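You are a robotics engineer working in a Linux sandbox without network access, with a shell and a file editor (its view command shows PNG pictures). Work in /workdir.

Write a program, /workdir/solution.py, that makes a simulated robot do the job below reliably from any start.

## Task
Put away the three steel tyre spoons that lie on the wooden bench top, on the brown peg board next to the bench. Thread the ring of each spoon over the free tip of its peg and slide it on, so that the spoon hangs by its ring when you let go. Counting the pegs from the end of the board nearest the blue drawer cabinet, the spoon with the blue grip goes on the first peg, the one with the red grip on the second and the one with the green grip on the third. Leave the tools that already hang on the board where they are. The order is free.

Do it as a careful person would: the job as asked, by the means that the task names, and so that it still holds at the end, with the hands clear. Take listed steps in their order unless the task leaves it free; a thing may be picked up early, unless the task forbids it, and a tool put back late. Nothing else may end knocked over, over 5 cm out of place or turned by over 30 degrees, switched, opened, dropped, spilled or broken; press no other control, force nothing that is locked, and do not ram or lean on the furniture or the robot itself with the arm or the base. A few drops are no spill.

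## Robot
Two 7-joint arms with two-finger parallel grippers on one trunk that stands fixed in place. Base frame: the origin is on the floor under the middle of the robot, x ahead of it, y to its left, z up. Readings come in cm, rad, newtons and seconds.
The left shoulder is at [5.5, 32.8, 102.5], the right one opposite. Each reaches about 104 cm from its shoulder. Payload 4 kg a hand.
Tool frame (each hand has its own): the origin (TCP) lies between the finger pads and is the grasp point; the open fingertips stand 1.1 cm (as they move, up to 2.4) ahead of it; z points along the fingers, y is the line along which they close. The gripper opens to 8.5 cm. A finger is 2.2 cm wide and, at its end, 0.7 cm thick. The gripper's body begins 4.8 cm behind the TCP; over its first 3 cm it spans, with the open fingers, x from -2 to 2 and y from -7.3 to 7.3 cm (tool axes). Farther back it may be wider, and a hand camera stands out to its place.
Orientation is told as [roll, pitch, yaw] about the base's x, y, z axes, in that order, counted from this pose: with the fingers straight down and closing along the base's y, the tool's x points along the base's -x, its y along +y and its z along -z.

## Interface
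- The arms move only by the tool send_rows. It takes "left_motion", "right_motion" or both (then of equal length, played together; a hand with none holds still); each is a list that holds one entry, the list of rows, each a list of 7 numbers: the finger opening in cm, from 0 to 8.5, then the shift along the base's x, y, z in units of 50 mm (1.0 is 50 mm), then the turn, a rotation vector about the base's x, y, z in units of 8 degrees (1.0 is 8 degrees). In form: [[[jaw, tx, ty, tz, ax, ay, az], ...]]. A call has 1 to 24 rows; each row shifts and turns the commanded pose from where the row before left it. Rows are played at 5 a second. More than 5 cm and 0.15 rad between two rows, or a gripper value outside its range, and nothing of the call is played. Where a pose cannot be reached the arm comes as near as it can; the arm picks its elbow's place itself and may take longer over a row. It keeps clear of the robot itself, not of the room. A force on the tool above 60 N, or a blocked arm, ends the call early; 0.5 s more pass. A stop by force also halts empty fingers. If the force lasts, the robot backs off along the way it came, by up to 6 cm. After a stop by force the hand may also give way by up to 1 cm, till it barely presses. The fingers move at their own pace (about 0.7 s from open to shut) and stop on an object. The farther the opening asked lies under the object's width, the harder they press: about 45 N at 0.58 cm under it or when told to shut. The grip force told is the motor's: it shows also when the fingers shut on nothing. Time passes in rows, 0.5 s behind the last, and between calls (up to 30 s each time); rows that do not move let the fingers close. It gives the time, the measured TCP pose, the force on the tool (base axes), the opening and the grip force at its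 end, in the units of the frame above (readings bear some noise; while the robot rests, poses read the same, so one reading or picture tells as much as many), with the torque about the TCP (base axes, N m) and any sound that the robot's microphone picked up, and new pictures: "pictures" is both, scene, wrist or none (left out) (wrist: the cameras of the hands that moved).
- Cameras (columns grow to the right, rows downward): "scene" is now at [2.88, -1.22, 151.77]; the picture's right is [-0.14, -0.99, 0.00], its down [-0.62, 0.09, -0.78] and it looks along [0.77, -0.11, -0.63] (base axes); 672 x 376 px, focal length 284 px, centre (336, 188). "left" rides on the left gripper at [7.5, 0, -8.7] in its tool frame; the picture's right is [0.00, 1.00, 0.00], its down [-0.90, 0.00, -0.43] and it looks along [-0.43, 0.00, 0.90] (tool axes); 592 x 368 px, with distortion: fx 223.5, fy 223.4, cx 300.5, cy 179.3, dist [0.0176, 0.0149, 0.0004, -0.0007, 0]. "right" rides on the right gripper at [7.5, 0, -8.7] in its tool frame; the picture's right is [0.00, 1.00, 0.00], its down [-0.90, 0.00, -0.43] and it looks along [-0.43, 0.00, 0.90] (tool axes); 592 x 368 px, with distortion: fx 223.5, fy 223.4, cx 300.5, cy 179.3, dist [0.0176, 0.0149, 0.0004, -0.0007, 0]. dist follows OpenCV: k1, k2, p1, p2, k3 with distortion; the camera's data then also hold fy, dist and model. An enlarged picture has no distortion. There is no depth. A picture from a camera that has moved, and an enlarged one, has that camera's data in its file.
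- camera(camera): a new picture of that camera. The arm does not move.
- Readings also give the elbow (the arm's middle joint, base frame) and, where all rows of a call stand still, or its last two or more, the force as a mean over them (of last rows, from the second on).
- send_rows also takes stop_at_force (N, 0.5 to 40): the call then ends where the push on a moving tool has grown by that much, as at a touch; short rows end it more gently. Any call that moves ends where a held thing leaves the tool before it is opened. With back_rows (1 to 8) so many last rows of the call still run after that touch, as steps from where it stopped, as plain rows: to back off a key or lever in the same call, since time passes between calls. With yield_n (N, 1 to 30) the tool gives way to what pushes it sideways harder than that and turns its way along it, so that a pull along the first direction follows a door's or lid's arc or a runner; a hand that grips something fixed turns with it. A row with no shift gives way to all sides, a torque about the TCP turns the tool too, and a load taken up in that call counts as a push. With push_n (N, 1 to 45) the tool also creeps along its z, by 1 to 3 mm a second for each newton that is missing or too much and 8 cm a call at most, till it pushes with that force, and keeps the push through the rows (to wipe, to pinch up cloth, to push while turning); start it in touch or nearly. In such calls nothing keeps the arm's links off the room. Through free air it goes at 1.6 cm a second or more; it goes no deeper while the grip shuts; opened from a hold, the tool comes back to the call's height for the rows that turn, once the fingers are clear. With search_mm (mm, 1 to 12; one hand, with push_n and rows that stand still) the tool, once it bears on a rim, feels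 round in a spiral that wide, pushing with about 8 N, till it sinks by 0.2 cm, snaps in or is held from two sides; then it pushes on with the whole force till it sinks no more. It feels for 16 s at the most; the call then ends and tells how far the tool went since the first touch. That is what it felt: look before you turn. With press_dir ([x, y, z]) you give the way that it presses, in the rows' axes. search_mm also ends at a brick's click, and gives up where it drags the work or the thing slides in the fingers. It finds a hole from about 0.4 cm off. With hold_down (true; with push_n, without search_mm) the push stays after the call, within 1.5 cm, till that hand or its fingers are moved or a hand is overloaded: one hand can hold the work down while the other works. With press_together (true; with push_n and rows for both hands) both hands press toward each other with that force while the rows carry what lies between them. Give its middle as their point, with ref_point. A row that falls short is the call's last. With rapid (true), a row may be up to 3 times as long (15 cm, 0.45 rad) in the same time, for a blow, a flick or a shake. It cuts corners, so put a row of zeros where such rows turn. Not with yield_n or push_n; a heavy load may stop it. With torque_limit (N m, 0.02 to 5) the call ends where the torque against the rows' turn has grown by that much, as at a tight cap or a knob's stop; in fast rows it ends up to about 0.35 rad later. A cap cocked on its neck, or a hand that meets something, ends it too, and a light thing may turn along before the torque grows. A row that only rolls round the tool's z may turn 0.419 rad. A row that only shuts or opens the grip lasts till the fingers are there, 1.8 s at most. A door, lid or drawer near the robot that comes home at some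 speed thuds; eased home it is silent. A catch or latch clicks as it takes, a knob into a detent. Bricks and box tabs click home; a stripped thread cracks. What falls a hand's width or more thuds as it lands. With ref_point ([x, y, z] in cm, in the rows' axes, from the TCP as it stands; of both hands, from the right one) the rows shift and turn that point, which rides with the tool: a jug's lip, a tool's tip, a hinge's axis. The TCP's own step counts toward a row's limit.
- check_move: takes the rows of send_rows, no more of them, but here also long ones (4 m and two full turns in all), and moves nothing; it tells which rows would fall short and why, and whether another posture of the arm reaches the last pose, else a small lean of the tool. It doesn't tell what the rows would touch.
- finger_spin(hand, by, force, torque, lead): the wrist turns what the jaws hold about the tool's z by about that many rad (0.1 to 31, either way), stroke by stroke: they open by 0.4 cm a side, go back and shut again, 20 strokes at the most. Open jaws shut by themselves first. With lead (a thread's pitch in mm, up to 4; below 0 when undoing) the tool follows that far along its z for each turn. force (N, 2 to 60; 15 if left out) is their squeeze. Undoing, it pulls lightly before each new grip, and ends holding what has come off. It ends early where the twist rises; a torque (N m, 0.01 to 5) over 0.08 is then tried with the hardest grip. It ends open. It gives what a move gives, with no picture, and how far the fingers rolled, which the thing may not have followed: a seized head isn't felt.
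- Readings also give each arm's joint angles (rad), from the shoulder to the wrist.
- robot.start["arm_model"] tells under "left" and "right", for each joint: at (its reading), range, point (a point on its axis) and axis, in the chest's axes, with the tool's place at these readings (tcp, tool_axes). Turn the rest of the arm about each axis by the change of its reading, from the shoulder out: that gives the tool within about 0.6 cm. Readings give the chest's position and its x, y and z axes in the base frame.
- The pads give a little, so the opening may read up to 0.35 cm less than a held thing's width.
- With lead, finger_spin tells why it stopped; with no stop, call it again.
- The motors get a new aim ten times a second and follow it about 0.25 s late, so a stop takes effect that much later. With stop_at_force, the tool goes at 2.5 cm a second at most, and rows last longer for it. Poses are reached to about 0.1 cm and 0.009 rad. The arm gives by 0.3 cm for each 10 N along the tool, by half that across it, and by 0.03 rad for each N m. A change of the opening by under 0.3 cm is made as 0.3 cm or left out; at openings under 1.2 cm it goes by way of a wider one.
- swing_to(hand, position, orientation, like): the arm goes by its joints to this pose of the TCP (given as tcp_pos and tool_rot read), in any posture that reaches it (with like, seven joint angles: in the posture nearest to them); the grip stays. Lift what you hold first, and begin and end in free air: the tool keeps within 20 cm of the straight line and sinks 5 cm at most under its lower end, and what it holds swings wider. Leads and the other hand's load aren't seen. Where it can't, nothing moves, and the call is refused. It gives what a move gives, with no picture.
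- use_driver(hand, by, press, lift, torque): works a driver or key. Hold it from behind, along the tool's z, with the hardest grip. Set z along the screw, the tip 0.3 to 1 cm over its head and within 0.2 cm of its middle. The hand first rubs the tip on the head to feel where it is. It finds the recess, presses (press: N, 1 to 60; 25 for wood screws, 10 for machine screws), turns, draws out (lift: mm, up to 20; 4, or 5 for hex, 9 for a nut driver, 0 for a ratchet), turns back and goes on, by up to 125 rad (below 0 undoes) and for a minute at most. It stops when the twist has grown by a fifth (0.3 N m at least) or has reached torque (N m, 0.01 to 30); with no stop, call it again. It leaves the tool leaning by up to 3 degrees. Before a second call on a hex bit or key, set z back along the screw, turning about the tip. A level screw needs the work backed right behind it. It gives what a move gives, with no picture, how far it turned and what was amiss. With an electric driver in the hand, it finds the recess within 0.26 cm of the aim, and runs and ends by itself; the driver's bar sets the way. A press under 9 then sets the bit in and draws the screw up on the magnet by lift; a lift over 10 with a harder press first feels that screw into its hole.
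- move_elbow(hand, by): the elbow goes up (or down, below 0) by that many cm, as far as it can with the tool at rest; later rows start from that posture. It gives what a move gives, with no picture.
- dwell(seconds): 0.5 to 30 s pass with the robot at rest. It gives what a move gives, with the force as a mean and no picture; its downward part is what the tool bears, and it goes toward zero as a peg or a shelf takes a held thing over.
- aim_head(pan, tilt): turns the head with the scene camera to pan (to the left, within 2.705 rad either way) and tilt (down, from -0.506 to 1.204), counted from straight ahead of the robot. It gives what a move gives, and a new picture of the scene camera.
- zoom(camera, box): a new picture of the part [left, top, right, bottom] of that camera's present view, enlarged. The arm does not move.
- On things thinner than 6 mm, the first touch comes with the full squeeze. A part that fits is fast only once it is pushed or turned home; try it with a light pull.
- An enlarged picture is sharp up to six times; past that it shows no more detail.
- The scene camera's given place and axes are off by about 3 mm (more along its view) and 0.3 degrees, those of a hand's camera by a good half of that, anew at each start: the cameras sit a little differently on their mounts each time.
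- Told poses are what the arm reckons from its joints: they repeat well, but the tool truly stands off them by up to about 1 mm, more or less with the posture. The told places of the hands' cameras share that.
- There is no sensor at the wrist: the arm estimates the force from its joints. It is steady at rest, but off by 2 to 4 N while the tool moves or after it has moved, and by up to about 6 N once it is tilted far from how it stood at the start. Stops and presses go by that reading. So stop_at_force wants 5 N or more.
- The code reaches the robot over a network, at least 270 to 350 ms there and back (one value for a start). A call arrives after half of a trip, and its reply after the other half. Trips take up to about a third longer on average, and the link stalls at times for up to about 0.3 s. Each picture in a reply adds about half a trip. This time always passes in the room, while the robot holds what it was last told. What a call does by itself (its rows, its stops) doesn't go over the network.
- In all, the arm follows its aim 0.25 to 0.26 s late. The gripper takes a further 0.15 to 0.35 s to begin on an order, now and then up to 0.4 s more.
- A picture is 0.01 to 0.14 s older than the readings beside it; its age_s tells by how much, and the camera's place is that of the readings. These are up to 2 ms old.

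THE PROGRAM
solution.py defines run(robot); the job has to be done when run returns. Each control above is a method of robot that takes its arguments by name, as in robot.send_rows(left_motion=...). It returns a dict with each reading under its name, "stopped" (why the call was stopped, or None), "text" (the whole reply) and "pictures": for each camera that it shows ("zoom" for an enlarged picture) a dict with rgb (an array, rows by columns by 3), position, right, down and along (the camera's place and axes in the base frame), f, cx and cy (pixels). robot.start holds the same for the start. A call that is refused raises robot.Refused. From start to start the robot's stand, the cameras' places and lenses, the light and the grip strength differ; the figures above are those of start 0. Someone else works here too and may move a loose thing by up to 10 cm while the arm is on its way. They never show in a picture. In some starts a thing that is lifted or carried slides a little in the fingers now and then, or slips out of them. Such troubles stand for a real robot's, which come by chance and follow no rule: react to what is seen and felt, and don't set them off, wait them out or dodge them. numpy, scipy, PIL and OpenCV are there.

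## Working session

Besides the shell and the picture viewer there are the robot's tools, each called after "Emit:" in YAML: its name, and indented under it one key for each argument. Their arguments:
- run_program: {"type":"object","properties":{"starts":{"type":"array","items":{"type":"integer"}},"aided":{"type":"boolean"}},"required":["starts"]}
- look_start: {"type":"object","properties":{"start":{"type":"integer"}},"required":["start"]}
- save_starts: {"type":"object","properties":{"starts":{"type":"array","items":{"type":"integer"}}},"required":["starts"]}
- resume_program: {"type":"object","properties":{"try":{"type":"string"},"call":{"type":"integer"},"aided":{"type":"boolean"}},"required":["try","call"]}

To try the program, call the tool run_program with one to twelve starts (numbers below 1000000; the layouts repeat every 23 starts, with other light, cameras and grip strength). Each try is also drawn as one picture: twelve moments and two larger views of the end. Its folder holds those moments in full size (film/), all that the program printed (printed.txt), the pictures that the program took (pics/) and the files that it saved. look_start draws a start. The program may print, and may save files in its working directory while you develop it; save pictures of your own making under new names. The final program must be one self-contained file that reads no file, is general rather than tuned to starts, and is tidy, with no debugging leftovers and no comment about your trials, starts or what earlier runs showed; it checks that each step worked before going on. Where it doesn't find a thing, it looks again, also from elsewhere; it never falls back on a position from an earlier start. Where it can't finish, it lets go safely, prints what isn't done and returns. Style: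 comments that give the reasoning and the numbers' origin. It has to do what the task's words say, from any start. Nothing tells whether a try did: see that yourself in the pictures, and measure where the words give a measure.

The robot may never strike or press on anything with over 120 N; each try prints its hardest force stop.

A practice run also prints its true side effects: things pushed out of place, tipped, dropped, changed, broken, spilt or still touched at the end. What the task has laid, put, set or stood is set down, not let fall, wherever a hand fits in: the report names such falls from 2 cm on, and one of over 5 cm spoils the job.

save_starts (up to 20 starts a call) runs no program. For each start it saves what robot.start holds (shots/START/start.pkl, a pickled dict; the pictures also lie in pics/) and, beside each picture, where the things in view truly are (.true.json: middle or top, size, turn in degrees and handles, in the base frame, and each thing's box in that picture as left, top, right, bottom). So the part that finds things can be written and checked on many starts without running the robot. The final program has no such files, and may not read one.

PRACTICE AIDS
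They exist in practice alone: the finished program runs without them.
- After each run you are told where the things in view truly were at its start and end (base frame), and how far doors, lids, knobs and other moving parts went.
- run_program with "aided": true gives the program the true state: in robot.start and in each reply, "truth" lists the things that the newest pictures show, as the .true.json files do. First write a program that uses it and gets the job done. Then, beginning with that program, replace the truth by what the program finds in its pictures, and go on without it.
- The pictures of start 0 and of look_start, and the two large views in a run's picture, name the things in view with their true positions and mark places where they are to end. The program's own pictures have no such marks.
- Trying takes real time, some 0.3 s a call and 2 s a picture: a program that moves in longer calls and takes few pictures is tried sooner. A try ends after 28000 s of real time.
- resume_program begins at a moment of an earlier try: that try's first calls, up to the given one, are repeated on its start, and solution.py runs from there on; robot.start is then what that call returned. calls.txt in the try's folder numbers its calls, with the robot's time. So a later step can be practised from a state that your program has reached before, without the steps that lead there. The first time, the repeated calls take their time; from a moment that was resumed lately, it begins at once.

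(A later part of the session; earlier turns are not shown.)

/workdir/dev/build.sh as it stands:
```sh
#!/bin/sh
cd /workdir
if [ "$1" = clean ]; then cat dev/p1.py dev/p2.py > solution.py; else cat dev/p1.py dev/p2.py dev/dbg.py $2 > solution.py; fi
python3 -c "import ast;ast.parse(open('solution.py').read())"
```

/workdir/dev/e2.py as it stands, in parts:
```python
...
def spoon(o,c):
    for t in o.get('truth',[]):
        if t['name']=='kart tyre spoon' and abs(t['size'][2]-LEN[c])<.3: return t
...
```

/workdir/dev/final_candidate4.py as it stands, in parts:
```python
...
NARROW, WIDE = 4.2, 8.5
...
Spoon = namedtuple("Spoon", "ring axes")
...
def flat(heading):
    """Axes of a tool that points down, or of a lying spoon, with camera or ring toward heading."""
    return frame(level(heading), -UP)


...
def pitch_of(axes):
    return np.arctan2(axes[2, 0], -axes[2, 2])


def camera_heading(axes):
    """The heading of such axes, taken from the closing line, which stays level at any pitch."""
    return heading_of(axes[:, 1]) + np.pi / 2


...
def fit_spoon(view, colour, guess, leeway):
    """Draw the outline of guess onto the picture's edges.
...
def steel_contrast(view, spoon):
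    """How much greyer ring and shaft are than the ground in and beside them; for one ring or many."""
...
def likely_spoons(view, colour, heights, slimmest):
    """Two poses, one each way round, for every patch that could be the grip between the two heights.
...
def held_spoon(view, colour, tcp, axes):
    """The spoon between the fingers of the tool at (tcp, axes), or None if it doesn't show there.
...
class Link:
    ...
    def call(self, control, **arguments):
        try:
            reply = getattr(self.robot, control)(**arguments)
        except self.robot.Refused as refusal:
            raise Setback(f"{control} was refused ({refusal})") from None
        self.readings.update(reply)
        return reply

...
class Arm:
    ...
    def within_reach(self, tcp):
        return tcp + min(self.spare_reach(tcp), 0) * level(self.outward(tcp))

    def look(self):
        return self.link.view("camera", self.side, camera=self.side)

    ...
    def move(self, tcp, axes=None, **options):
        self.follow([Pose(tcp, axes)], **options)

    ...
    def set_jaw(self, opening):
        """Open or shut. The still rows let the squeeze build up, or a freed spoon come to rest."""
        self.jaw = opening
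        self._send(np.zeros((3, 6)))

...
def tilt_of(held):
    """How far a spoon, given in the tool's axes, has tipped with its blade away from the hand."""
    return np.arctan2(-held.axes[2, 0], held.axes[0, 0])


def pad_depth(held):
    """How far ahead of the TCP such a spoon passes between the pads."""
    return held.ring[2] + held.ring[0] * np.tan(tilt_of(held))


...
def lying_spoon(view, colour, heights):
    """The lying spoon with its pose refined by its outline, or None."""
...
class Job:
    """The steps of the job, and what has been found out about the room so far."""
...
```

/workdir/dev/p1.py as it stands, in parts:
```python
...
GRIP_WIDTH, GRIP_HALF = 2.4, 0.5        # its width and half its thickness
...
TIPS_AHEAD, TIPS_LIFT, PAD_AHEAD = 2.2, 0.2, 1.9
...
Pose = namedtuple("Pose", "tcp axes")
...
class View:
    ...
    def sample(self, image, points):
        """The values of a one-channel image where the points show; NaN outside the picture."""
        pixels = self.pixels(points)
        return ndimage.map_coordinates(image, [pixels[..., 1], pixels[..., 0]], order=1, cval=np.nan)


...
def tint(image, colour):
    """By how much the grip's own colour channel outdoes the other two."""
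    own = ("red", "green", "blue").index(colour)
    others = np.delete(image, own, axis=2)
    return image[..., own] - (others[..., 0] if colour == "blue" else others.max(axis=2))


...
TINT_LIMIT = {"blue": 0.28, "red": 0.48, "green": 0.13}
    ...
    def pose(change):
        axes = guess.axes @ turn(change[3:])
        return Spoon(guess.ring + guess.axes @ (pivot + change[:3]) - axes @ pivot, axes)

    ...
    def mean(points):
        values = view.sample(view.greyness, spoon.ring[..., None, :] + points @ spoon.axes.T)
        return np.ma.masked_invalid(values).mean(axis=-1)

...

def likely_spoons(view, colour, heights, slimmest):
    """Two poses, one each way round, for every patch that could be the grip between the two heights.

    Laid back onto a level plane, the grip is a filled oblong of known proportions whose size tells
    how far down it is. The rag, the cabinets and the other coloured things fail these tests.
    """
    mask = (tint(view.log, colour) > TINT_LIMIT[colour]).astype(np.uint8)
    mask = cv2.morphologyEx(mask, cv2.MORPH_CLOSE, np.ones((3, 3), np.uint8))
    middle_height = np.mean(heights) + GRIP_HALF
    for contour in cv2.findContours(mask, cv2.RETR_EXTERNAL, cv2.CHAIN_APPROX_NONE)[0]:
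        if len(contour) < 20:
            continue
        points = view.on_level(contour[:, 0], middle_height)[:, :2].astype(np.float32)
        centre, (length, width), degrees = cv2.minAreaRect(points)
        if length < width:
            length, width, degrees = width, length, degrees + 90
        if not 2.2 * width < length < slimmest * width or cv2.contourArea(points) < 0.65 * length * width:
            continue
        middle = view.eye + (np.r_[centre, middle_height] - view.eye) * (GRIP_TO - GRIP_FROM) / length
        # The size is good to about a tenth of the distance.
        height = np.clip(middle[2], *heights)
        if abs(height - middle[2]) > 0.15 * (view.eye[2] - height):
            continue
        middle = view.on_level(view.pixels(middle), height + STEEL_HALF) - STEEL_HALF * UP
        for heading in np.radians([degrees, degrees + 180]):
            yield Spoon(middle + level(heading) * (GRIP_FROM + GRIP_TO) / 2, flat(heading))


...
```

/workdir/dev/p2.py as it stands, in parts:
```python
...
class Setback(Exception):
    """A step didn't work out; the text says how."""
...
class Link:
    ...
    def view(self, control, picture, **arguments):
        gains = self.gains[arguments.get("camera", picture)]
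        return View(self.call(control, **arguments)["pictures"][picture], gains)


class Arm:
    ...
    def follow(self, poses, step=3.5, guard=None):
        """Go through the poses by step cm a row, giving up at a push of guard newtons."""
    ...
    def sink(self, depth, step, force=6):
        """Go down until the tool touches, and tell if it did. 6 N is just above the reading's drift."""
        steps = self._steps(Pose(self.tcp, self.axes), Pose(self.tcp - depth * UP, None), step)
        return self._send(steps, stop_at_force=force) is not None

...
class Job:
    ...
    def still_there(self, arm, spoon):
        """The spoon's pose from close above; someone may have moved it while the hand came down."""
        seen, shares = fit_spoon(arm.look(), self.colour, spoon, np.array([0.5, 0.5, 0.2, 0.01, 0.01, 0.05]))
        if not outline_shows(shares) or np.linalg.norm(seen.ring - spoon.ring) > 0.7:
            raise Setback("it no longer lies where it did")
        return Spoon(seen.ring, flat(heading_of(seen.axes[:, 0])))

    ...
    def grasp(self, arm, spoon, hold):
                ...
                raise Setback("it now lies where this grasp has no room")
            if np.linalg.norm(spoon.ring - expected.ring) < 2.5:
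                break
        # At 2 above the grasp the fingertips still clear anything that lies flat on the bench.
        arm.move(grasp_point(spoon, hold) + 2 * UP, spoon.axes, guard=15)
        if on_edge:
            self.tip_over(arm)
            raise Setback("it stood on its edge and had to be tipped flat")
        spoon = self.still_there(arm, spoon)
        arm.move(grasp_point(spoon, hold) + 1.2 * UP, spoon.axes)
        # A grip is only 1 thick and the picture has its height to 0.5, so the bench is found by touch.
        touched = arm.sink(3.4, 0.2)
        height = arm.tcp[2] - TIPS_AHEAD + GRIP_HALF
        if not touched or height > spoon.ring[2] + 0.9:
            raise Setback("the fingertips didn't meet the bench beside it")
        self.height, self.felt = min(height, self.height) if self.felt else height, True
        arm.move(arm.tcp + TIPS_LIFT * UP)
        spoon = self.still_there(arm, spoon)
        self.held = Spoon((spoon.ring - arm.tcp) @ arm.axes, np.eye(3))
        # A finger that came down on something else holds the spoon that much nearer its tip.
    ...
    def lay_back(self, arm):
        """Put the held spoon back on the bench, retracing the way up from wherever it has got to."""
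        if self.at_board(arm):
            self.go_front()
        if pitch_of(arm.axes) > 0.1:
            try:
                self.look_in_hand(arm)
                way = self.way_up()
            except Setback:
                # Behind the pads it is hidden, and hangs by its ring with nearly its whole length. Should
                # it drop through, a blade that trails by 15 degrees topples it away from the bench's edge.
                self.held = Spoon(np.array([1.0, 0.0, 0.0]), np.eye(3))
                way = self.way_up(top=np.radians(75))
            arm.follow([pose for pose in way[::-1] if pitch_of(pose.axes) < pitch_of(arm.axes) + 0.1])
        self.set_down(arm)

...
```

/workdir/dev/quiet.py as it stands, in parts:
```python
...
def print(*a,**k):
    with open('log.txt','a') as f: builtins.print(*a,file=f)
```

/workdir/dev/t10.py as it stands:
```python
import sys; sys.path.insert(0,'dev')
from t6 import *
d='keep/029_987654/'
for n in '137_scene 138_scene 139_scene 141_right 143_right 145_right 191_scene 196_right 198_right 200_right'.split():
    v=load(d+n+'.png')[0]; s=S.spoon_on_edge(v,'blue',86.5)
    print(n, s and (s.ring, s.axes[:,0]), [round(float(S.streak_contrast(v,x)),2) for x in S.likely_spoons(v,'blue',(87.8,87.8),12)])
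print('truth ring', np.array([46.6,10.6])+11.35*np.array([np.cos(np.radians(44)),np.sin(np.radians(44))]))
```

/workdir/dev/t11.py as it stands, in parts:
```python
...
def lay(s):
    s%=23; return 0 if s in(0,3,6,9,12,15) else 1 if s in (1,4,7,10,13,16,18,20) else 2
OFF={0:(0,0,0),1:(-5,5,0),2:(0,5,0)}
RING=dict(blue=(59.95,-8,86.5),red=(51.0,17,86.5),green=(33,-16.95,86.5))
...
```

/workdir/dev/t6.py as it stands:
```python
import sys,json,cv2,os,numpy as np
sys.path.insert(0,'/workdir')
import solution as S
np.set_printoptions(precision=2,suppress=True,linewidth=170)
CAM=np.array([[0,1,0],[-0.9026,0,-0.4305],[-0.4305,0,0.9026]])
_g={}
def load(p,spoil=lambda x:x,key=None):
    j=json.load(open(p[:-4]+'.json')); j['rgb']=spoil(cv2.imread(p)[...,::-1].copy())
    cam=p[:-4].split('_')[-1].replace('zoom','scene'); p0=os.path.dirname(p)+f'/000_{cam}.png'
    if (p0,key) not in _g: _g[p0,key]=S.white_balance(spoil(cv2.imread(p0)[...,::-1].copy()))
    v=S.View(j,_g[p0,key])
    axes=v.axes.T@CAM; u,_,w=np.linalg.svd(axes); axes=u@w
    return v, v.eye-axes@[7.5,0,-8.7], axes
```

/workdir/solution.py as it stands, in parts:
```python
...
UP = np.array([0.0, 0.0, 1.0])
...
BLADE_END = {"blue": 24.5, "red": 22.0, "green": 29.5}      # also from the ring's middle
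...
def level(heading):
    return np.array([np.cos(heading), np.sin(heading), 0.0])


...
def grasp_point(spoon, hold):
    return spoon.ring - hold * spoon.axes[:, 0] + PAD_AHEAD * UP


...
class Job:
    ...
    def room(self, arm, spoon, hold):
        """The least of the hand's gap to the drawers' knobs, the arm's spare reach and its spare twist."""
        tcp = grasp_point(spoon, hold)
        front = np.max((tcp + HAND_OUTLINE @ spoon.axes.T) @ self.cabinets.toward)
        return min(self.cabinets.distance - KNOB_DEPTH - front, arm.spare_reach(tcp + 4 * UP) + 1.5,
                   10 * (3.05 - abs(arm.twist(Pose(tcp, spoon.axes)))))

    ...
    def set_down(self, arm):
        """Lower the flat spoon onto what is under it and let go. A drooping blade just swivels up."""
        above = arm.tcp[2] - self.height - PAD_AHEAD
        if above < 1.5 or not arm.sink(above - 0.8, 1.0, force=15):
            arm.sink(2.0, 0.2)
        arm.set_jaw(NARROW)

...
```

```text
truly, at the end (base frame, cm): kart tyre spoon middle [81.3, -54.1, 123.4], turned 90.0 degrees; third peg top [80.9, -54.1, 138.3], turned -90.0 degrees; kart tyre spoon middle [81.3, -45.5, 127.1], turned 90.0 degrees; second peg top [80.9, -45.5, 138.3], turned -90.0 degrees; kart tyre spoon middle [81.1, -36.9, 125.9], turned 91.0 degrees; first peg top [80.9, -36.9, 138.3], turned -90.0 degrees; shop rag middle [40.8, 40.2, 86.1], its own corners [[50.7, 29.8, 86.1], [51.3, 49.5, 86.1], [31.4, 50.2, 86.1], [30.8, 30.5, 86.1]], 100% lying open; hub nut spanner middle [81.5, -62.7, 122.3], turned -90.0 degrees; hub ring middle [38.0, 79.7, 86.5], turned -90.0 degrees; fifty millimetre extension drawer middle [75.3, -9.0, 114.5], slid to 0.0 (shut 0.0, open 14.0)
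truly, parts that move: green valve cap drawer slides from 0 (shut) to 140 (open) mm: 0 at the start, 0 to 0 on the way, 0 at the end; snap-in stem drawer slides from 0 (shut) to 140 (open) mm: 0 at the start, 0 to 0 on the way, 0 at the end; black valve cap drawer slides from 0 (shut) to 140 (open) mm: 0 at the start, 0 to 0 on the way, 0 at the end; seventy millimetre extension drawer slides from 0 (shut) to 140 (open) mm: -0 at the start, -0 to -0 on the way, -0 at the end; black bolt drawer slides from 0 (shut) to 140 (open) mm: 0 at the start, 0 to 0 on the way, 0 at the end; silver valve cap drawer slides from 0 (shut) to 140 (open) mm: 0 at the start, 0 to 0 on the way, 0 at the end; clamp-in stem drawer slides from 0 (shut) to 140 (open) mm: 0 at the start, 0 to 0 on the way, 0 at the end; chrome bolt drawer slides from 0 (shut) to 140 (open) mm: 0 at the start, 0 to 0 on the way, 0 at the end
blue spoon: it no longer lies where it did
The blue spoon hangs on peg 1.
The red spoon hangs on peg 2.
The green spoon hangs on peg 3.

start 271828: the program ran to its end; ended at 623 s after 299 calls; force stops 0; side effects: none; picture: runs/034_start271828/film.png
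truly, at the start (base frame, cm): kart tyre spoon middle [33.0, 1.9, 86.5], turned 0.0 degrees; third peg top [80.9, -54.1, 138.3], turned -90.0 degrees; kart tyre spoon middle [40.9, 22.0, 86.5], turned 90.0 degrees; second peg top [80.9, -45.5, 138.3], turned -90.0 degrees; kart tyre spoon middle [48.6, -3.0, 86.5], turned 90.0 degrees; first peg top [80.9, -36.9, 138.3], turned -90.0 degrees; shop rag middle [40.8, 40.2, 86.1], its own corners [[50.7, 29.8, 86.1], [51.3, 49.5, 86.1], [31.4, 50.2, 86.1], [30.8, 30.5, 86.1]], 100% lying open; green valve cap drawer middle [75.3, 31.5, 114.5], slid to 0.0 (shut 0.0, open 14.0); snap-in stem drawer middle [75.3, 31.5, 106.0], slid to 0.0 (shut 0.0, open 14.0); black valve cap drawer middle [75.3, 45.0, 114.5], slid to 0.0 (shut 0.0, open 14.0); seventy millimetre extension drawer middle [75.3, 45.0, 106.0], slid to -0.0 (shut 0.0, open 14.0); black bolt drawer middle [75.3, 31.5, 97.5], slid to 0.0 (shut 0.0, open 14.0); silver valve cap drawer middle [75.3, 18.0, 114.5], slid to 0.0 (shut 0.0, open 14.0); clamp-in stem drawer middle [75.3, 18.0, 106.0], slid to 0.0 (shut 0.0, open 14.0); chrome bolt drawer middle [75.3, 45.0, 97.5], slid to 0.0 (shut 0.0, open 14.0); spare stud drawer middle [75.3, 18.0, 97.5], slid to 0.0 (shut 0.0, open 14.0)
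truly, at the end (base frame, cm): kart tyre spoon middle [81.1, -54.1, 123.4], turned 91.0 degrees; third peg top [80.9, -54.1, 138.3], turned -90.0 degrees; kart tyre spoon middle [81.1, -45.5, 127.1], turned 90.0 degrees; second peg top [80.9, -45.5, 138.3], turned -90.0 degrees; kart tyre spoon middle [81.0, -36.9, 125.9], turned 90.0 degrees; first peg top [80.9, -36.9, 138.3], turned -90.0 degrees; shop rag middle [40.8, 40.2, 86.1], its own corners [[50.7, 29.8, 86.1], [51.3, 49.5, 86.1], [31.4, 50.2, 86.1], [30.8, 30.5, 86.1]], 100% lying open; hub nut spanner middle [81.5, -62.7, 122.3], turned -90.0 degrees; hub ring middle [38.0, 79.7, 86.5], turned -90.0 degrees; fifty millimetre extension drawer middle [75.3, -9.0, 114.5], slid to 0.0 (shut 0.0, open 14.0)
truly, parts that move: green valve cap drawer slides from 0 (shut) to 140 (open) mm: 0 at the start, 0 to 0 on the way, 0 at the end; snap-in stem drawer slides from 0 (shut) to 140 (open) mm: 0 at the start, 0 to 0 on the way, 0 at the end; black valve cap drawer slides from 0 (shut) to 140 (open) mm: 0 at the start, 0 to 0 on the way, 0 at the end; seventy millimetre extension drawer slides from 0 (shut) to 140 (open) mm: -0 at the start, -0 to -0 on the way, -0 at the end; black bolt drawer slides from 0 (shut) to 140 (open) mm: 0 at the start, 0 to 0 on the way, 0 at the end; silver valve cap drawer slides from 0 (shut) to 140 (open) mm: 0 at the start, 0 to 0 on the way, 0 at the end; clamp-in stem drawer slides from 0 (shut) to 140 (open) mm: 0 at the start, 0 to 0 on the way, 0 at the end; chrome bolt drawer slides from 0 (shut) to 140 (open) mm: 0 at the start, 0 to 0 on the way, 0 at the end
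blue spoon: a move was stopped (stopped in row 13 (right hand): the held thing left the tool; the commanded pose is now the measured one)
blue spoon: its grip no longer shows between the pads
blue spoon: a move was stopped (stopped in row 4 (right hand): the held thing left the tool; the commanded pose is now the measured one)
blue spoon: a move was stopped (stopped in row 3 (right hand): the held thing left the tool; the commanded pose is now the measured one)
green spoon: its grip no longer shows between the pads
The blue spoon hangs on peg 1.
The red spoon hangs on peg 2.
The green spoon hangs on peg 3.

start 808080: the program ran to its end; ended at 329 s after 158 calls; force stops 0; side effects: none; picture: runs/034_start808080/film.png
truly, at the start (base frame, cm): kart tyre spoon middle [33.0, 1.9, 86.5], turned 0.0 degrees; third peg top [80.9, -54.1, 138.3], turned -90.0 degrees; kart tyre spoon middle [40.9, 22.0, 86.5], turned 90.0 degrees; second peg top [80.9, -45.5, 138.3], turned -90.0 degrees; kart tyre spoon middle [48.6, -3.0, 86.5], turned 90.0 degrees; first peg top [80.9, -36.9, 138.3], turned -90.0 degrees; shop rag middle [40.8, 40.2, 86.1], its own corners [[50.7, 29.8, 86.1], [51.3, 49.5, 86.1], [31.4, 50.2, 86.1], [30.8, 30.5, 86.1]], 100% lying open; green valve cap drawer middle [75.3, 31.5, 114.5], slid to 0.0 (shut 0.0, open 14.0); snap-in stem drawer middle [75.3, 31.5, 106.0], slid to 0.0 (shut 0.0, open 14.0); black valve cap drawer middle [75.3, 45.0, 114.5], slid to 0.0 (shut 0.0, open 14.0); seventy millimetre extension drawer middle [75.3, 45.0, 106.0], slid to -0.0 (shut 0.0, open 14.0); black bolt drawer middle [75.3, 31.5, 97.5], slid to 0.0 (shut 0.0, open 14.0); silver valve cap drawer middle [75.3, 18.0, 114.5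], slid to 0.0 (shut 0.0, open 14.0); clamp-in stem drawer middle [75.3, 18.0, 106.0], slid to 0.0 (shut 0.0, open 14.0); chrome bolt drawer middle [75.3, 45.0, 97.5], slid to 0.0 (shut 0.0, open 14.0); spare stud drawer middle [75.3, 18.0, 97.5], slid to 0.0 (shut 0.0, open 14.0)
truly, at the end (base frame, cm): kart tyre spoon middle [81.0, -54.1, 123.4], turned 90.0 degrees; third peg top [80.9, -54.1, 138.3], turned -90.0 degrees; kart tyre spoon middle [81.0, -45.5, 127.1], turned 90.0 degrees; second peg top [80.9, -45.5, 138.3], turned -90.0 degrees; kart tyre spoon middle [81.1, -36.9, 125.9], turned 90.0 degrees; first peg top [80.9, -36.9, 138.3], turned -90.0 degrees; shop rag middle [40.8, 40.2, 86.1], its own corners [[50.7, 29.8, 86.1], [51.3, 49.5, 86.1], [31.4, 50.2, 86.1], [30.8, 30.5, 86.1]], 100% lying open; hub nut spanner middle [81.5, -62.7, 122.3], turned -90.0 degrees; hub ring middle [38.0, 79.7, 86.5], turned -90.0 degrees; fifty millimetre extension drawer middle [75.3, -9.0, 114.5], slid to 0.0 (shut 0.0, open 14.0)
truly, parts that move: green valve cap drawer slides from 0 (shut) to 140 (open) mm: 0 at the start, 0 to 0 on the way, 0 at the end; snap-in stem drawer slides from 0 (shut) to 140 (open) mm: 0 at the start, 0 to 0 on the way, 0 at the end; black valve cap drawer slides from 0 (shut) to 140 (open) mm: 0 at the start, 0 to 0 on the way, 0 at the end; seventy millimetre extension drawer slides from 0 (shut) to 140 (open) mm: -0 at the start, -0 to -0 on the way, -0 at the end; black bolt drawer slides from 0 (shut) to 140 (open) mm: 0 at the start, 0 to 0 on the way, 0 at the end; silver valve cap drawer slides from 0 (shut) to 140 (open) mm: 0 at the start, 0 to 0 on the way, 0 at the end; clamp-in stem drawer slides from 0 (shut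) to 140 (open) mm: 0 at the start, 0 to 0 on the way, 0 at the end; chrome bolt drawer slides from 0 (shut) to 140 (open) mm: 0 at the start, 0 to 0 on the way, 0 at the end
red spoon: it no longer lies where it did
The blue spoon hangs on peg 1.
The red spoon hangs on peg 2.
The green spoon hangs on peg 3.
```

```bash
cd /workdir; mkdir -p keep/034_3001 && cp -r runs/034_start3001/pics runs/034_start3001/calls.txt keep/034_3001/; sed -n 125,185p runs/034_start3001/calls.txt | tr '\n' ';'; echo; ls runs/034_start3001/pics | grep png | sed -n 48,85p | tr '\n' ' '; cat dev/mont.py
```

```text
125 261.5 s zoom;126 266.7 s send_rows;127 267.1 s camera;128 272.0 s send_rows;129 272.4 s camera;130 273.9 s send_rows;131 277.3 s send_rows;132 279.3 s send_rows;133 279.7 s camera;134 282.0 s send_rows;135 283.7 s send_rows;136 285.2 s send_rows;137 287.6 s send_rows;138 289.7 s send_rows;139 292.4 s send_rows;140 296.6 s send_rows;141 298.0 s aim_head;142 298.5 s zoom;143 303.0 s send_rows;144 303.4 s camera;145 308.3 s send_rows;146 308.7 s camera;147 310.2 s send_rows;148 313.5 s send_rows;149 314.7 s send_rows;150 315.0 s camera;151 317.4 s send_rows;152 319.0 s send_rows;153 320.5 s send_rows;154 325.0 s send_rows;155 328.9 s send_rows;156 329.3 s camera;157 329.9 s camera;158 333.6 s send_rows;159 334.0 s camera;160 334.6 s camera;161 340.5 s send_rows;162 342.6 s send_rows;163 346.1 s send_rows;164 349.9 s send_rows;165 351.3 s aim_head;166 351.9 s zoom;167 356.1 s send_rows;168 359.7 s send_rows;169 360.1 s camera;170 364.2 s send_rows;171 367.8 s send_rows;172 369.2 s aim_head;173 369.8 s zoom;174 374.6 s send_rows;175 378.4 s send_rows;176 378.9 s camera;177 383.7 s send_rows;178 387.3 s send_rows;179 388.7 s aim_head;180 389.3 s zoom;181 394.2 s send_rows;182 398.0 s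 send_rows;183 398.3 s camera;184 403.1 s send_rows;185 406.8 s send_rows;
141_right.png 150_scene.png 151_zoom.png 153_right.png 155_right.png 160_right.png 169_scene.png 170_zoom.png 172_right.png 174_right.png 179_right.png 185_right.png 186_right.png 189_right.png 190_right.png 195_scene.png 196_zoom.png 199_right.png 202_scene.png 203_zoom.png 206_right.png 209_scene.png 210_zoom.png 213_right.png 216_scene.png 217_zoom.png 220_right.png 223_scene.png 224_zoom.png 227_right.png 230_scene.png 231_zoom.png 234_right.png 237_scene.png 238_zoom.png 241_right.png 244_scene.png 245_zoom.png import sys,pickle,numpy as np,cv2,os
from PIL import Image
def mont(files,out,cam='right',cols=3,scale=1):
    ims=[]
    for f in files:
        if f.endswith('.pkl'):
            P=pickle.load(open(f,'rb'))['pictures']
            if cam not in P: continue
            im=P[cam]['rgb'].copy()
        else: im=np.array(Image.open(f).convert('RGB'))
        im=np.ascontiguousarray(im)
        if scale!=1: im=cv2.resize(im,None,fx=scale,fy=scale,interpolation=cv2.INTER_AREA)
        cv2.putText(im,'/'.join(f.split('/')[-3:]).replace('runs/','').replace('pics/','')[:-4],(2,im.shape[0]-6),0,.45,(255,255,0),1); ims.append(im)
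    W=max(i.shape[1] for i in ims);H=max(i.shape[0] for i in ims)
    o=np.zeros((H*((len(ims)+cols-1)//cols),W*cols,3),np.uint8)
    for k,i in enumerate(ims): o[H*(k//cols):H*(k//cols)+i.shape[0],W*(k%cols):W*(k%cols)+i.shape[1]]=i
    Image.fromarray(o).save(out)
if __name__=='__main__':
    mont(sys.argv[5:],sys.argv[1],sys.argv[2],int(sys.argv[3]),float(sys.argv[4]))
```

```bash
cd /workdir && P=runs/034_start3001/pics; python3 dev/mont.py /tmp/a.png right 2 1 $P/186_right.png $P/202_scene.png $P/203_zoom.png $P/206_right.png; cat > dev/t17.py <<'E'
import sys,glob; sys.path.insert(0,'/workdir/dev')
from t6 import *
P='runs/034_start3001/pics/'
v=load(P+'203_zoom.png')[0]; print(S.lying_spoon(v,'blue',(86.5,86.5)))
v,tcp,axes=load(P+'206_right.png'); print(tcp,np.degrees([S.camera_heading(axes),S.pitch_of(axes)]))
for sp in S.likely_spoons(v,'blue',(82.5,90.5),5.5): print(sp.ring,sp.axes[:,0],S.steel_contrast(v,sp), S.fit_spoon(v,'blue',sp,np.array([2,2,2.1,.01,.01,.2]))[1])
E
python3 dev/t17.py
```

```text
Spoon(ring=array([21.33, 22.02, 86.5 ]), axes=array([[-0.98, -0.17, -0.  ],
       [-0.17,  0.98, -0.  ],
       [ 0.  ,  0.  , -1.  ]]))
[ 29.57  23.17 100.25] [189.92  -0.11]
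```

View /tmp/a.png

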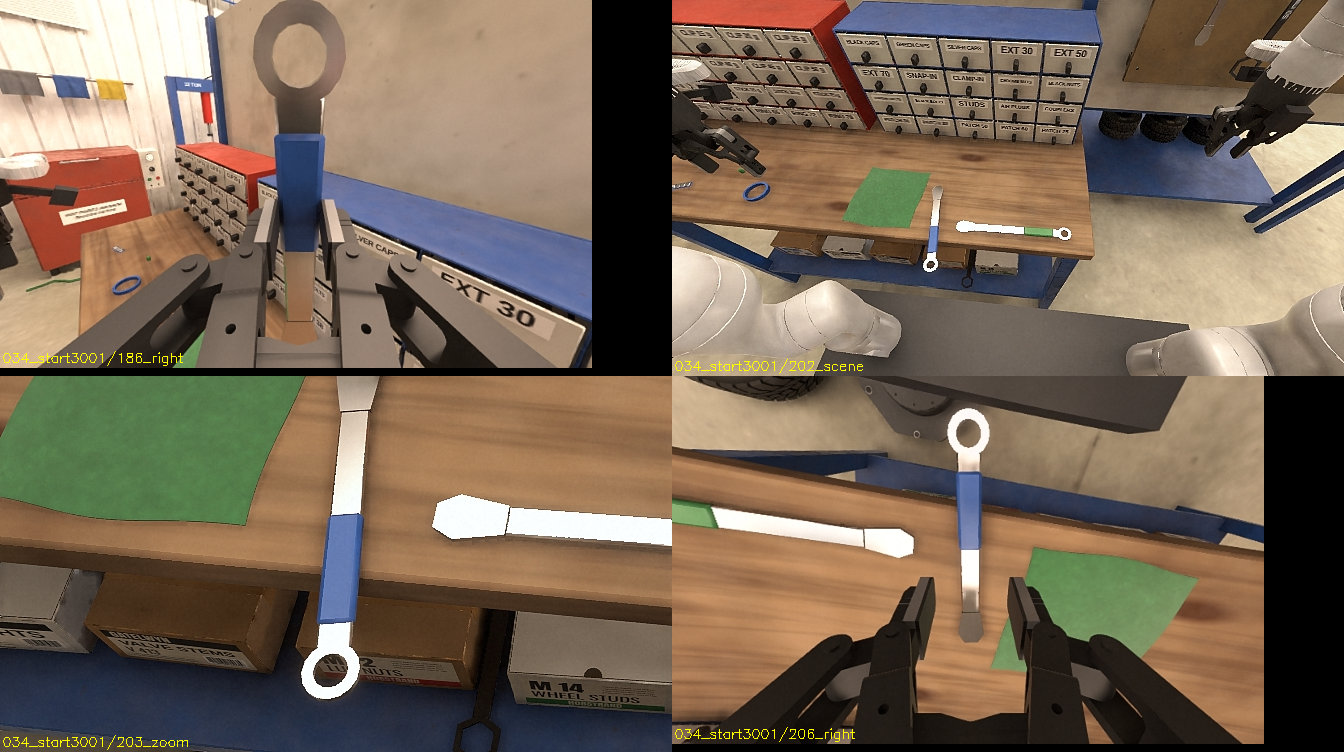

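```bash
cd /workdir && cat > dev/x10.py <<'E'

def run(robot):
    job = Job(robot); arm = job.right; arm.jaw = 0.0
    job.link.gains = dict(scene=np.ones(3), left=np.ones(3), right=np.ones(3))
    print(robot.start['text'][:1500])
    def pics():
        arm.look(); job.link.call('aim_head', pan=0.25, tilt=0.9)
    pics(); arm.set_jaw(NARROW); pics()
    arm.move(arm.within_reach(arm.tcp), flat(camera_heading(arm.axes))); pics()
E
dev/build.sh dbg dev/x10.py
```

```text
(no output)
```

Emit:
resume_program:
  try: "034_start3001"
  call: 161

```text
start 3001: the program ran to its end; ended at 353 s after 8 calls; force stops 0; side effects: none; picture: runs/035_start3001/film.png
truly, at the start (base frame, cm): kart tyre spoon middle [33.0, 1.9, 86.5], turned 0.0 degrees; third peg top [80.9, -54.1, 138.3], turned -90.0 degrees; kart tyre spoon middle [40.9, 22.0, 86.5], turned 90.0 degrees; second peg top [80.9, -45.5, 138.3], turned -90.0 degrees; kart tyre spoon middle [48.6, -3.0, 86.5], turned 90.0 degrees; first peg top [80.9, -36.9, 138.3], turned -90.0 degrees; shop rag middle [40.8, 40.2, 86.1], its own corners [[50.7, 29.8, 86.1], [51.3, 49.5, 86.1], [31.4, 50.2, 86.1], [30.8, 30.5, 86.1]], 100% lying open; green valve cap drawer middle [75.3, 31.5, 114.5], slid to 0.0 (shut 0.0, open 14.0); snap-in stem drawer middle [75.3, 31.5, 106.0], slid to 0.0 (shut 0.0, open 14.0); black valve cap drawer middle [75.3, 45.0, 114.5], slid to 0.0 (shut 0.0, open 14.0); seventy millimetre extension drawer middle [75.3, 45.0, 106.0], slid to -0.0 (shut 0.0, open 14.0); black bolt drawer middle [75.3, 31.5, 97.5], slid to 0.0 (shut 0.0, open 14.0); silver valve cap drawer middle [75.3, 18.0, 114.5], slid to 0.0 (shut 0.0, open 14.0); clamp-in stem drawer middle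 [75.3, 18.0, 106.0], slid to 0.0 (shut 0.0, open 14.0); chrome bolt drawer middle [75.3, 45.0, 97.5], slid to 0.0 (shut 0.0, open 14.0); spare stud drawer middle [75.3, 18.0, 97.5], slid to 0.0 (shut 0.0, open 14.0)
truly, at the end (base frame, cm): kart tyre spoon middle [32.9, 1.9, 86.5], turned 1.0 degrees; kart tyre spoon middle [80.9, -45.5, 127.1], turned 90.0 degrees; kart tyre spoon middle [32.5, 23.7, 86.5], turned -80.0 degrees; thirty millimetre extension drawer middle [75.3, 4.5, 114.5], slid to 0.0 (shut 0.0, open 14.0); silver valve cap drawer middle [75.3, 18.0, 114.5], slid to 0.0 (shut 0.0, open 14.0); chrome nut drawer middle [75.3, 4.5, 106.0], slid to 0.0 (shut 0.0, open 14.0); clamp-in stem drawer middle [75.3, 18.0, 106.0], slid to 0.0 (shut 0.0, open 14.0); shop rag middle [40.8, 40.2, 86.1], its own corners [[50.7, 29.8, 86.1], [51.3, 49.5, 86.1], [31.4, 50.2, 86.1], [30.8, 30.5, 86.1]], 100% lying open; air plug drawer middle [75.3, 4.5, 97.5], slid to 0.0 (shut 0.0, open 14.0); fifty millimetre extension drawer middle [75.3, -9.0, 114.5], slid to -0.0 (shut 0.0, open 14.0); spare stud drawer middle [75.3, 18.0, 97.5], slid to 0.0 (shut 0.0, open 14.0); black nut drawer middle [75.3, -9.0, 106.0], slid to 0.0 (shut 0.0, open 14.0); green valve cap drawer middle [75.3, 31.5, 114.5], slid to 0.0 (shut 0.0, open 14.0); snap-in stem drawer middle [75.3, 31.5, 106.0], slid to 0.0 (shut 0.0, open 14.0); repair patch middle [72.8, 4.9, 87.3], turned -88.0 degrees; air coupler drawer middle [75.3, -9.0, 97.5], slid to 0.0 (shut 0.0, open 14.0)
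truly, parts that move: green valve cap drawer slides from 0 (shut) to 140 (open) mm: 0 at the start, 0 to 0 on the way, 0 at the end; snap-in stem drawer slides from 0 (shut) to 140 (open) mm: 0 at the start, 0 to 0 on the way, 0 at the end; black valve cap drawer slides from 0 (shut) to 140 (open) mm: 0 at the start, 0 to 0 on the way, 0 at the end; seventy millimetre extension drawer slides from 0 (shut) to 140 (open) mm: -0 at the start, -0 to -0 on the way, -0 at the end; black bolt drawer slides from 0 (shut) to 140 (open) mm: 0 at the start, 0 to 0 on the way, 0 at the end; silver valve cap drawer slides from 0 (shut) to 140 (open) mm: 0 at the start, 0 to 0 on the way, 0 at the end; clamp-in stem drawer slides from 0 (shut) to 140 (open) mm: 0 at the start, 0 to 0 on the way, 0 at the end; chrome bolt drawer slides from 0 (shut) to 140 (open) mm: 0 at the start, 0 to 0 on the way, 0 at the end
time: 340.5
left_tcp_pos: [26.0, 52.01, 114.95]
left_tool_rot: [-0.002, 0.002, -3.138]
left_contact_force: [2.4, 0.3, -1.5]
left_torque: [-0.14, 0.27, 0.0]
left_opening: 8.51
left_grip_force: 0.1
left_joint angles: [-0.679, -0.096, 0.075, 1.616, 0.007, 1.616, 0.75]
left_elbow: [2.59, 30.9, 144.39]
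right_tcp_pos: [44.72, 9.93, 115.24]
right_tool_rot: [-0.002, 1.307, -2.314]
right_contact_force: [0.0, -3.0, -1.6]
right_torque: [0.32, -0.33, 0.15]
right_opening: 0.0
right_grip_force: 15.2
right_joint angles: [1.103, 0.105, 0.286, 2.203, 0.044, -0.468, -0.065]
right_elbow: [8.59, -29.23, 144.3]
right joints allow a turn about the tool's z of: [3.142, -4.189]
chest position: [0.0, -0.0, 102.49]
chest axes: [[1.0, 0.0, 0.0], [0.0, 1.0, 0.0], [0.0, 0.0, 1.0]]
head pan, tilt: [0.098, 0.948]
stopped in row 15 (right hand): the held thing left the tool; the commanded pose is now the measured one
```

```bash
cd /workdir && dev/build.sh clean; P=runs/034_start3001/pics; Q=runs/035_start3001/pics; ls $Q | grep png | tr '\n' ' '; set -- $(ls $Q/*.png | tail -6); python3 dev/mont.py /tmp/a.png right 3 0.75 $P/185_right.png $P/189_right.png $P/190_right.png $1 $2 $4; python3 - <<'E'
import sys; sys.path.insert(0,'/workdir/dev')
from t6 import *
for n in (185,186,189,190):
    v,tcp,axes=load(f'/workdir/runs/034_start3001/pics/{n}_right.png'); h=S.held_spoon(v,'blue',tcp,axes)
    if h: h=S.Spoon((h.ring-tcp)@axes,axes.T@h.axes)
    print(n,tcp,np.degrees(S.pitch_of(axes)),h and (h.ring,np.degrees(S.tilt_of(h)),S.pad_depth(h)))
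E
```

```text
198_right.png 199_scene.png 201_right.png 202_scene.png 204_right.png 205_scene.png 185 [ 44.72  10.02 131.94] 97.9109007824563 (array([ 8.03, -0.06,  1.54]), np.float64(4.981873461889494), np.float64(2.2372505843705954))
186 [ 44.72  10.03 131.93] 97.90825047181711 (array([ 8.03, -0.06,  1.54]), np.float64(4.975032004996279), np.float64(2.2398556764065414))
189 [ 44.73  10.03 107.43] 97.15807369614909 None
190 [ 44.73  10.03 107.43] 97.15151455559865 None
```

View /tmp/a.png

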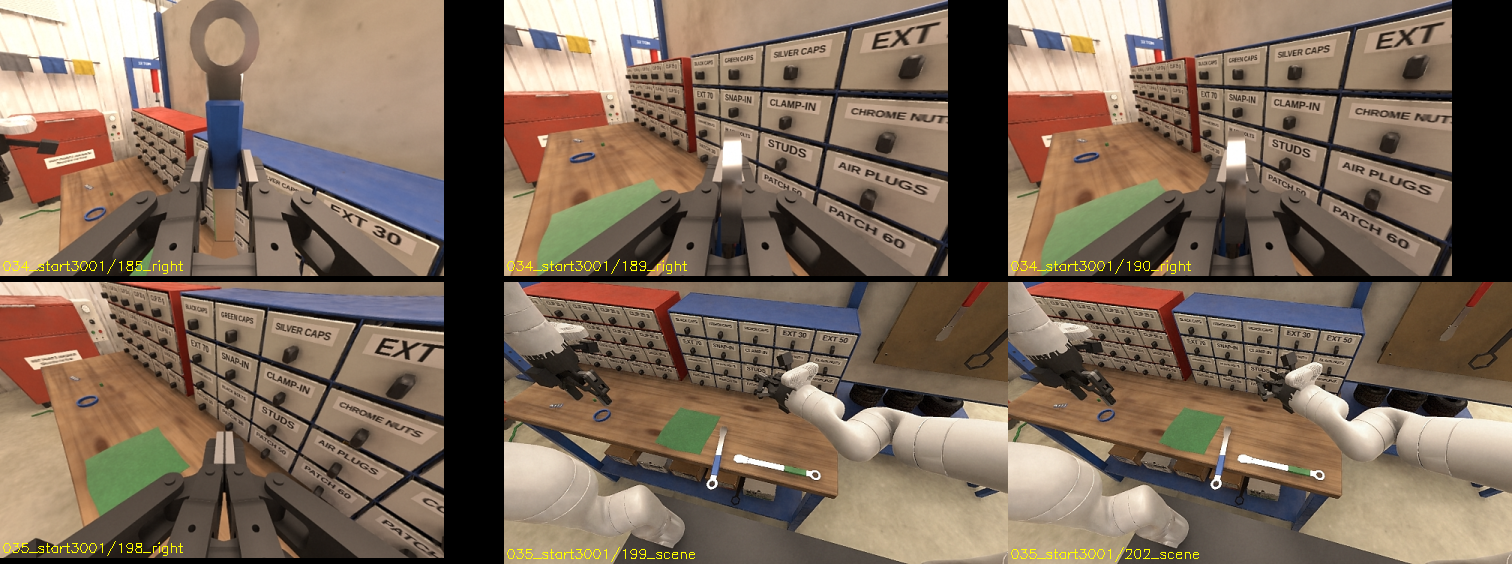

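```bash
cd /workdir && cp dev/p1.py dev/p1_v9.py && cp dev/p2.py dev/p2_v9.py && python3 - <<'E'
p='dev/p1.py'; s=open(p).read()
old=s[s.index("def likely_spoons("):s.index("        if len(contour) < 20:")]
new='''def patches(view, colour):
    """The contours of all patches of that colour, and those of their brighter parts.

    Brightness parts a grip from a darker thing of its colour behind it, such as the shelf under the bench.
    """
    coloured, strength = tint(view.log, colour) > TINT_LIMIT[colour], tint(view.rgb, colour)
    for least in (0, 40, 60):
        mask = cv2.morphologyEx((coloured & (strength > least)).astype(np.uint8), cv2.MORPH_CLOSE, np.ones((3, 3)))
        yield from cv2.findContours(mask, cv2.RETR_EXTERNAL, cv2.CHAIN_APPROX_NONE)[0]


def likely_spoons(view, colour, heights, slimmest):
    """Two poses, one each way round, for every patch that could be the grip between the two heights.

    Laid back onto a level plane, the grip is a filled oblong of known proportions whose size tells
    how far down it is. The rag, the cabinets and the other coloured things fail these tests.
    """
    middle_height = np.mean(heights) + GRIP_HALF
    for contour in patches(view, colour):
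'''
s=s.replace(old,new)
open(p,'w').write(s)
E
dev/build.sh clean; python3 dev/t17.py; cat > dev/t18.py <<'E'
import sys,glob; sys.path.insert(0,'/workdir/dev')
from t6 import *
P='runs/034_start3001/pics/'
ims=[]
for f in ('206_right','203_zoom','202_scene'):
    v=load(P+f+'.png')[0]; t=S.tint(v.rgb,'blue')*(S.tint(v.log,'blue')>.28)
    ims.append(cv2.applyColorMap(np.clip(t*2,0,255).astype(np.uint8),cv2.COLORMAP_JET)[:368,100:500])
cv2.imwrite('/tmp/a.png',np.hstack(ims))
from t11 import lay,OFF,RING
for d in sorted(glob.glob('runs/02[79]_*')):
    s=int(d.split('start')[-1]); off=np.array(OFF[lay(s)])
    v=load(sorted(glob.glob(d+'/pics/*.png'))[3])[0]; t=S.tint(v.rgb,'blue')
    g=np.array(RING['blue'])+off-np.outer(np.linspace(4.5,9.5,8),[1,0,0])+0.5*S.UP
    below=np.array([[x,y,86.5] for x in np.arange(12,27,.5) for y in np.arange(-20,40,.5)])+off
    print(s,int(np.median(v.sample(t,g))),int(np.percentile(v.sample(t,below),99)),end=' | ')
E
python3 dev/t18.py
```

```text
Spoon(ring=array([21.33, 22.02, 86.5 ]), axes=array([[-0.98, -0.17, -0.  ],
       [-0.17,  0.98, -0.  ],
       [ 0.  ,  0.  , -1.  ]]))
[ 29.57  23.17 100.25] [189.92  -0.11]
[34.82 23.86 86.63] [0.98 0.19 0.  ] -0.14809089180392523 {'side': np.float64(1.0), 'end': np.float64(1.0), 'ring': np.float64(0.6571428571428571)}
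[21.17 21.24 86.63] [-0.98 -0.19  0.  ] 0.7115989777569969 {'side': np.float64(1.0), 'end': np.float64(1.0), 'ring': np.float64(1.0)}
104 95 36 | 1529 111 41 | 233 103 46 | 2688 76 47 | 31415 98 41 | 358 90 42 | 471 87 51 | 589 88 33 | 612 85 35 | 654321 111 51 | 747 98 47 | 866 126 49 | 123456 100 38 | 150 78 50 | 19999 109 44 | 27182 84 55 | 305 89 35 | 40404 104 43 | 4242 90 38 | 500001 140 72 | 5555 104 40 | 6810 93 44 | 8123 98 36 | 987654 119 54 | 
```

View /tmp/a.png

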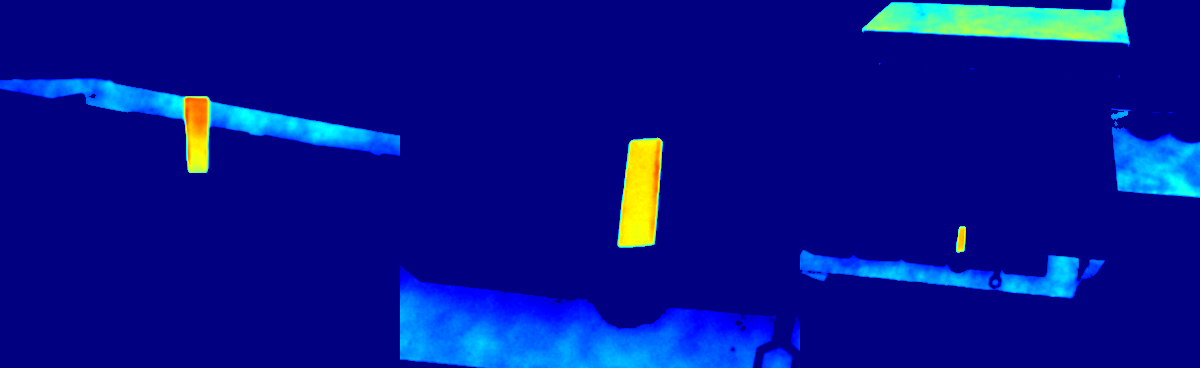

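```bash
cd /workdir && python3 - <<'E'
p='dev/p1.py'; s=open(p).read()
s=s.replace('''    Brightness parts a grip from a darker thing of its colour behind it, such as the shelf under the bench.
''','''    A grip that overhangs the bench (75 to 140 grey levels of tint) is thus parted from the blue shelf
    behind it, which has half of that.
''').replace("for least in (0, 40, 60):","for least in (0, 40, 60, 80):")
open(p,'w').write(s)
p='dev/p2.py'; s=open(p).read()
old=s[s.index("        touched = arm.sink(3.4, 0.2)"):s.index("        spoon = self.still_there(arm, spoon)\n        self.held")]
new='''        # Where the grip overhangs its edge there is nothing to touch, and the height felt before serves.
        touched = arm.sink(3.4, 0.2)
        height = arm.tcp[2] - TIPS_AHEAD + GRIP_HALF if touched else self.height
        if not (touched or self.felt) or height > spoon.ring[2] + 0.9:
            raise Setback("the fingertips didn't meet the bench beside it")
        self.height, self.felt = min(height, self.height) if self.felt else height, True
        arm.move(np.r_[arm.tcp[:2], height - GRIP_HALF + TIPS_AHEAD + TIPS_LIFT])
'''
s=s.replace(old,new)
s=s.replace('''            arm.follow([pose for pose in way[::-1] if pitch_of(pose.axes) < pitch_of(arm.axes) + 0.1])
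''','''            # It is never raised again, as that would only give it farther to fall.
            arm.follow([Pose(np.r_[tcp[:2], min(tcp[2], arm.tcp[2])], axes) for tcp, axes in way[::-1]
                        if pitch_of(axes) < pitch_of(arm.axes) + 0.1])
''')
open(p,'w').write(s)
E
dev/build.sh clean; time python3 dev/t11.py none bright dark mix; python3 dev/t10.py | tail -12
```

```text
none {}
bright {'866': {'head_red': 1}, '500001': {'head_red': 1, 'head_green': 1}}
dark {}
mix {}
137_scene (array([55.21, 19.11, 86.5 ]), array([0.7 , 0.71, 0.  ])) [0.42, 0.07, 0.39, 0.06, 0.39, 0.06]
138_scene (array([55.17, 19.27, 86.5 ]), array([0.71, 0.7 , 0.  ])) [0.39, 0.06, 0.37, 0.06]
139_scene (array([55.65, 18.57, 86.5 ]), array([0.73, 0.68, 0.  ])) [0.34, 0.07, 0.33, 0.06, 0.33, 0.06]
141_right (array([54.76, 18.6 , 86.5 ]), array([0.72, 0.7 , 0.  ])) [0.37, 0.0, 0.38, 0.0, 0.37, 0.0, 0.38, 0.0]
143_right (array([54.64, 18.76, 86.5 ]), array([0.71, 0.7 , 0.  ])) [0.44, 0.05, 0.44, 0.05, 0.44, 0.05, 0.42, 0.05]
145_right (array([54.48, 18.83, 86.5 ]), array([0.71, 0.7 , 0.  ])) [0.38, 0.07, 0.38, 0.07, 0.38, 0.07]
191_scene (array([55.38, 19.26, 86.5 ]), array([0.7 , 0.71, 0.  ])) [0.44, 0.06, 0.42, 0.06, 0.43, 0.06]
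196_right (array([54.77, 19.12, 86.5 ]), array([0.72, 0.7 , 0.  ])) [0.37, 0.0, 0.0, 0.01, 0.38, 0.0, 0.37, 0.0, 0.38, 0.0]
198_right (array([54.65, 18.81, 86.5 ]), array([0.71, 0.7 , 0.  ])) [0.41, 0.04, 0.42, 0.04, 0.42, 0.04, 0.4, 0.04]
200_right (array([54.5 , 18.77, 86.5 ]), array([0.71, 0.71, 0.  ])) [0.38, 0.08, 0.37, 0.08, 0.38, 0.08, 0.38, 0.08]
truth ring [54.76 18.48]
real	2m13.060s
user	4m16.730s
sys	0m5.600s
```

```bash
cd /workdir && cat > dev/x11.py <<'E'

_su = Job.stand_up
_counts = {}
def _stand(self):
    if not hasattr(self, 'rng'): self.rng = np.random.default_rng(int(self.link.robot.start['pictures']['scene']['rgb'].sum()))
    rng = self.rng
    if _counts.get(self.colour, 0) >= 4: return _su(self)
    _counts[self.colour] = _counts.get(self.colour, 0) + 1
    arm = self.right; cab = self.cabinets.distance; hold = self.held.ring[0]
    for _ in range(5000):
        heading = rng.uniform(-np.pi, np.pi)
        blade = np.r_[self.mid_bench[:2] + rng.normal(0, [5, 8]), self.height]
        ring = blade + BLADE_END[self.colour] * level(heading); com = 0.58 * ring + 0.42 * blade
        sp = Spoon(ring, flat(heading))
        if com[0] > cab - 38.5 and com[1] > self.pegs[0].tip[1] + 25 and blade[0] < cab - 8 and self.room(arm, sp, hold) > 1.5: break
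    arm.move(arm.tcp + 2.2 * UP, step=1.0)
    arm.move(grasp_point(sp, hold) + 2.5 * UP, sp.axes, step=2.0)
    self.set_down(arm)
    raise Setback('PROBE ring %s hd %d t %d' % (ring[:2].round(), np.degrees(heading), self.link.readings['time']))
Job.stand_up = _stand
E
dev/build.sh dbg dev/x11.py
```

```text
(no output)
```

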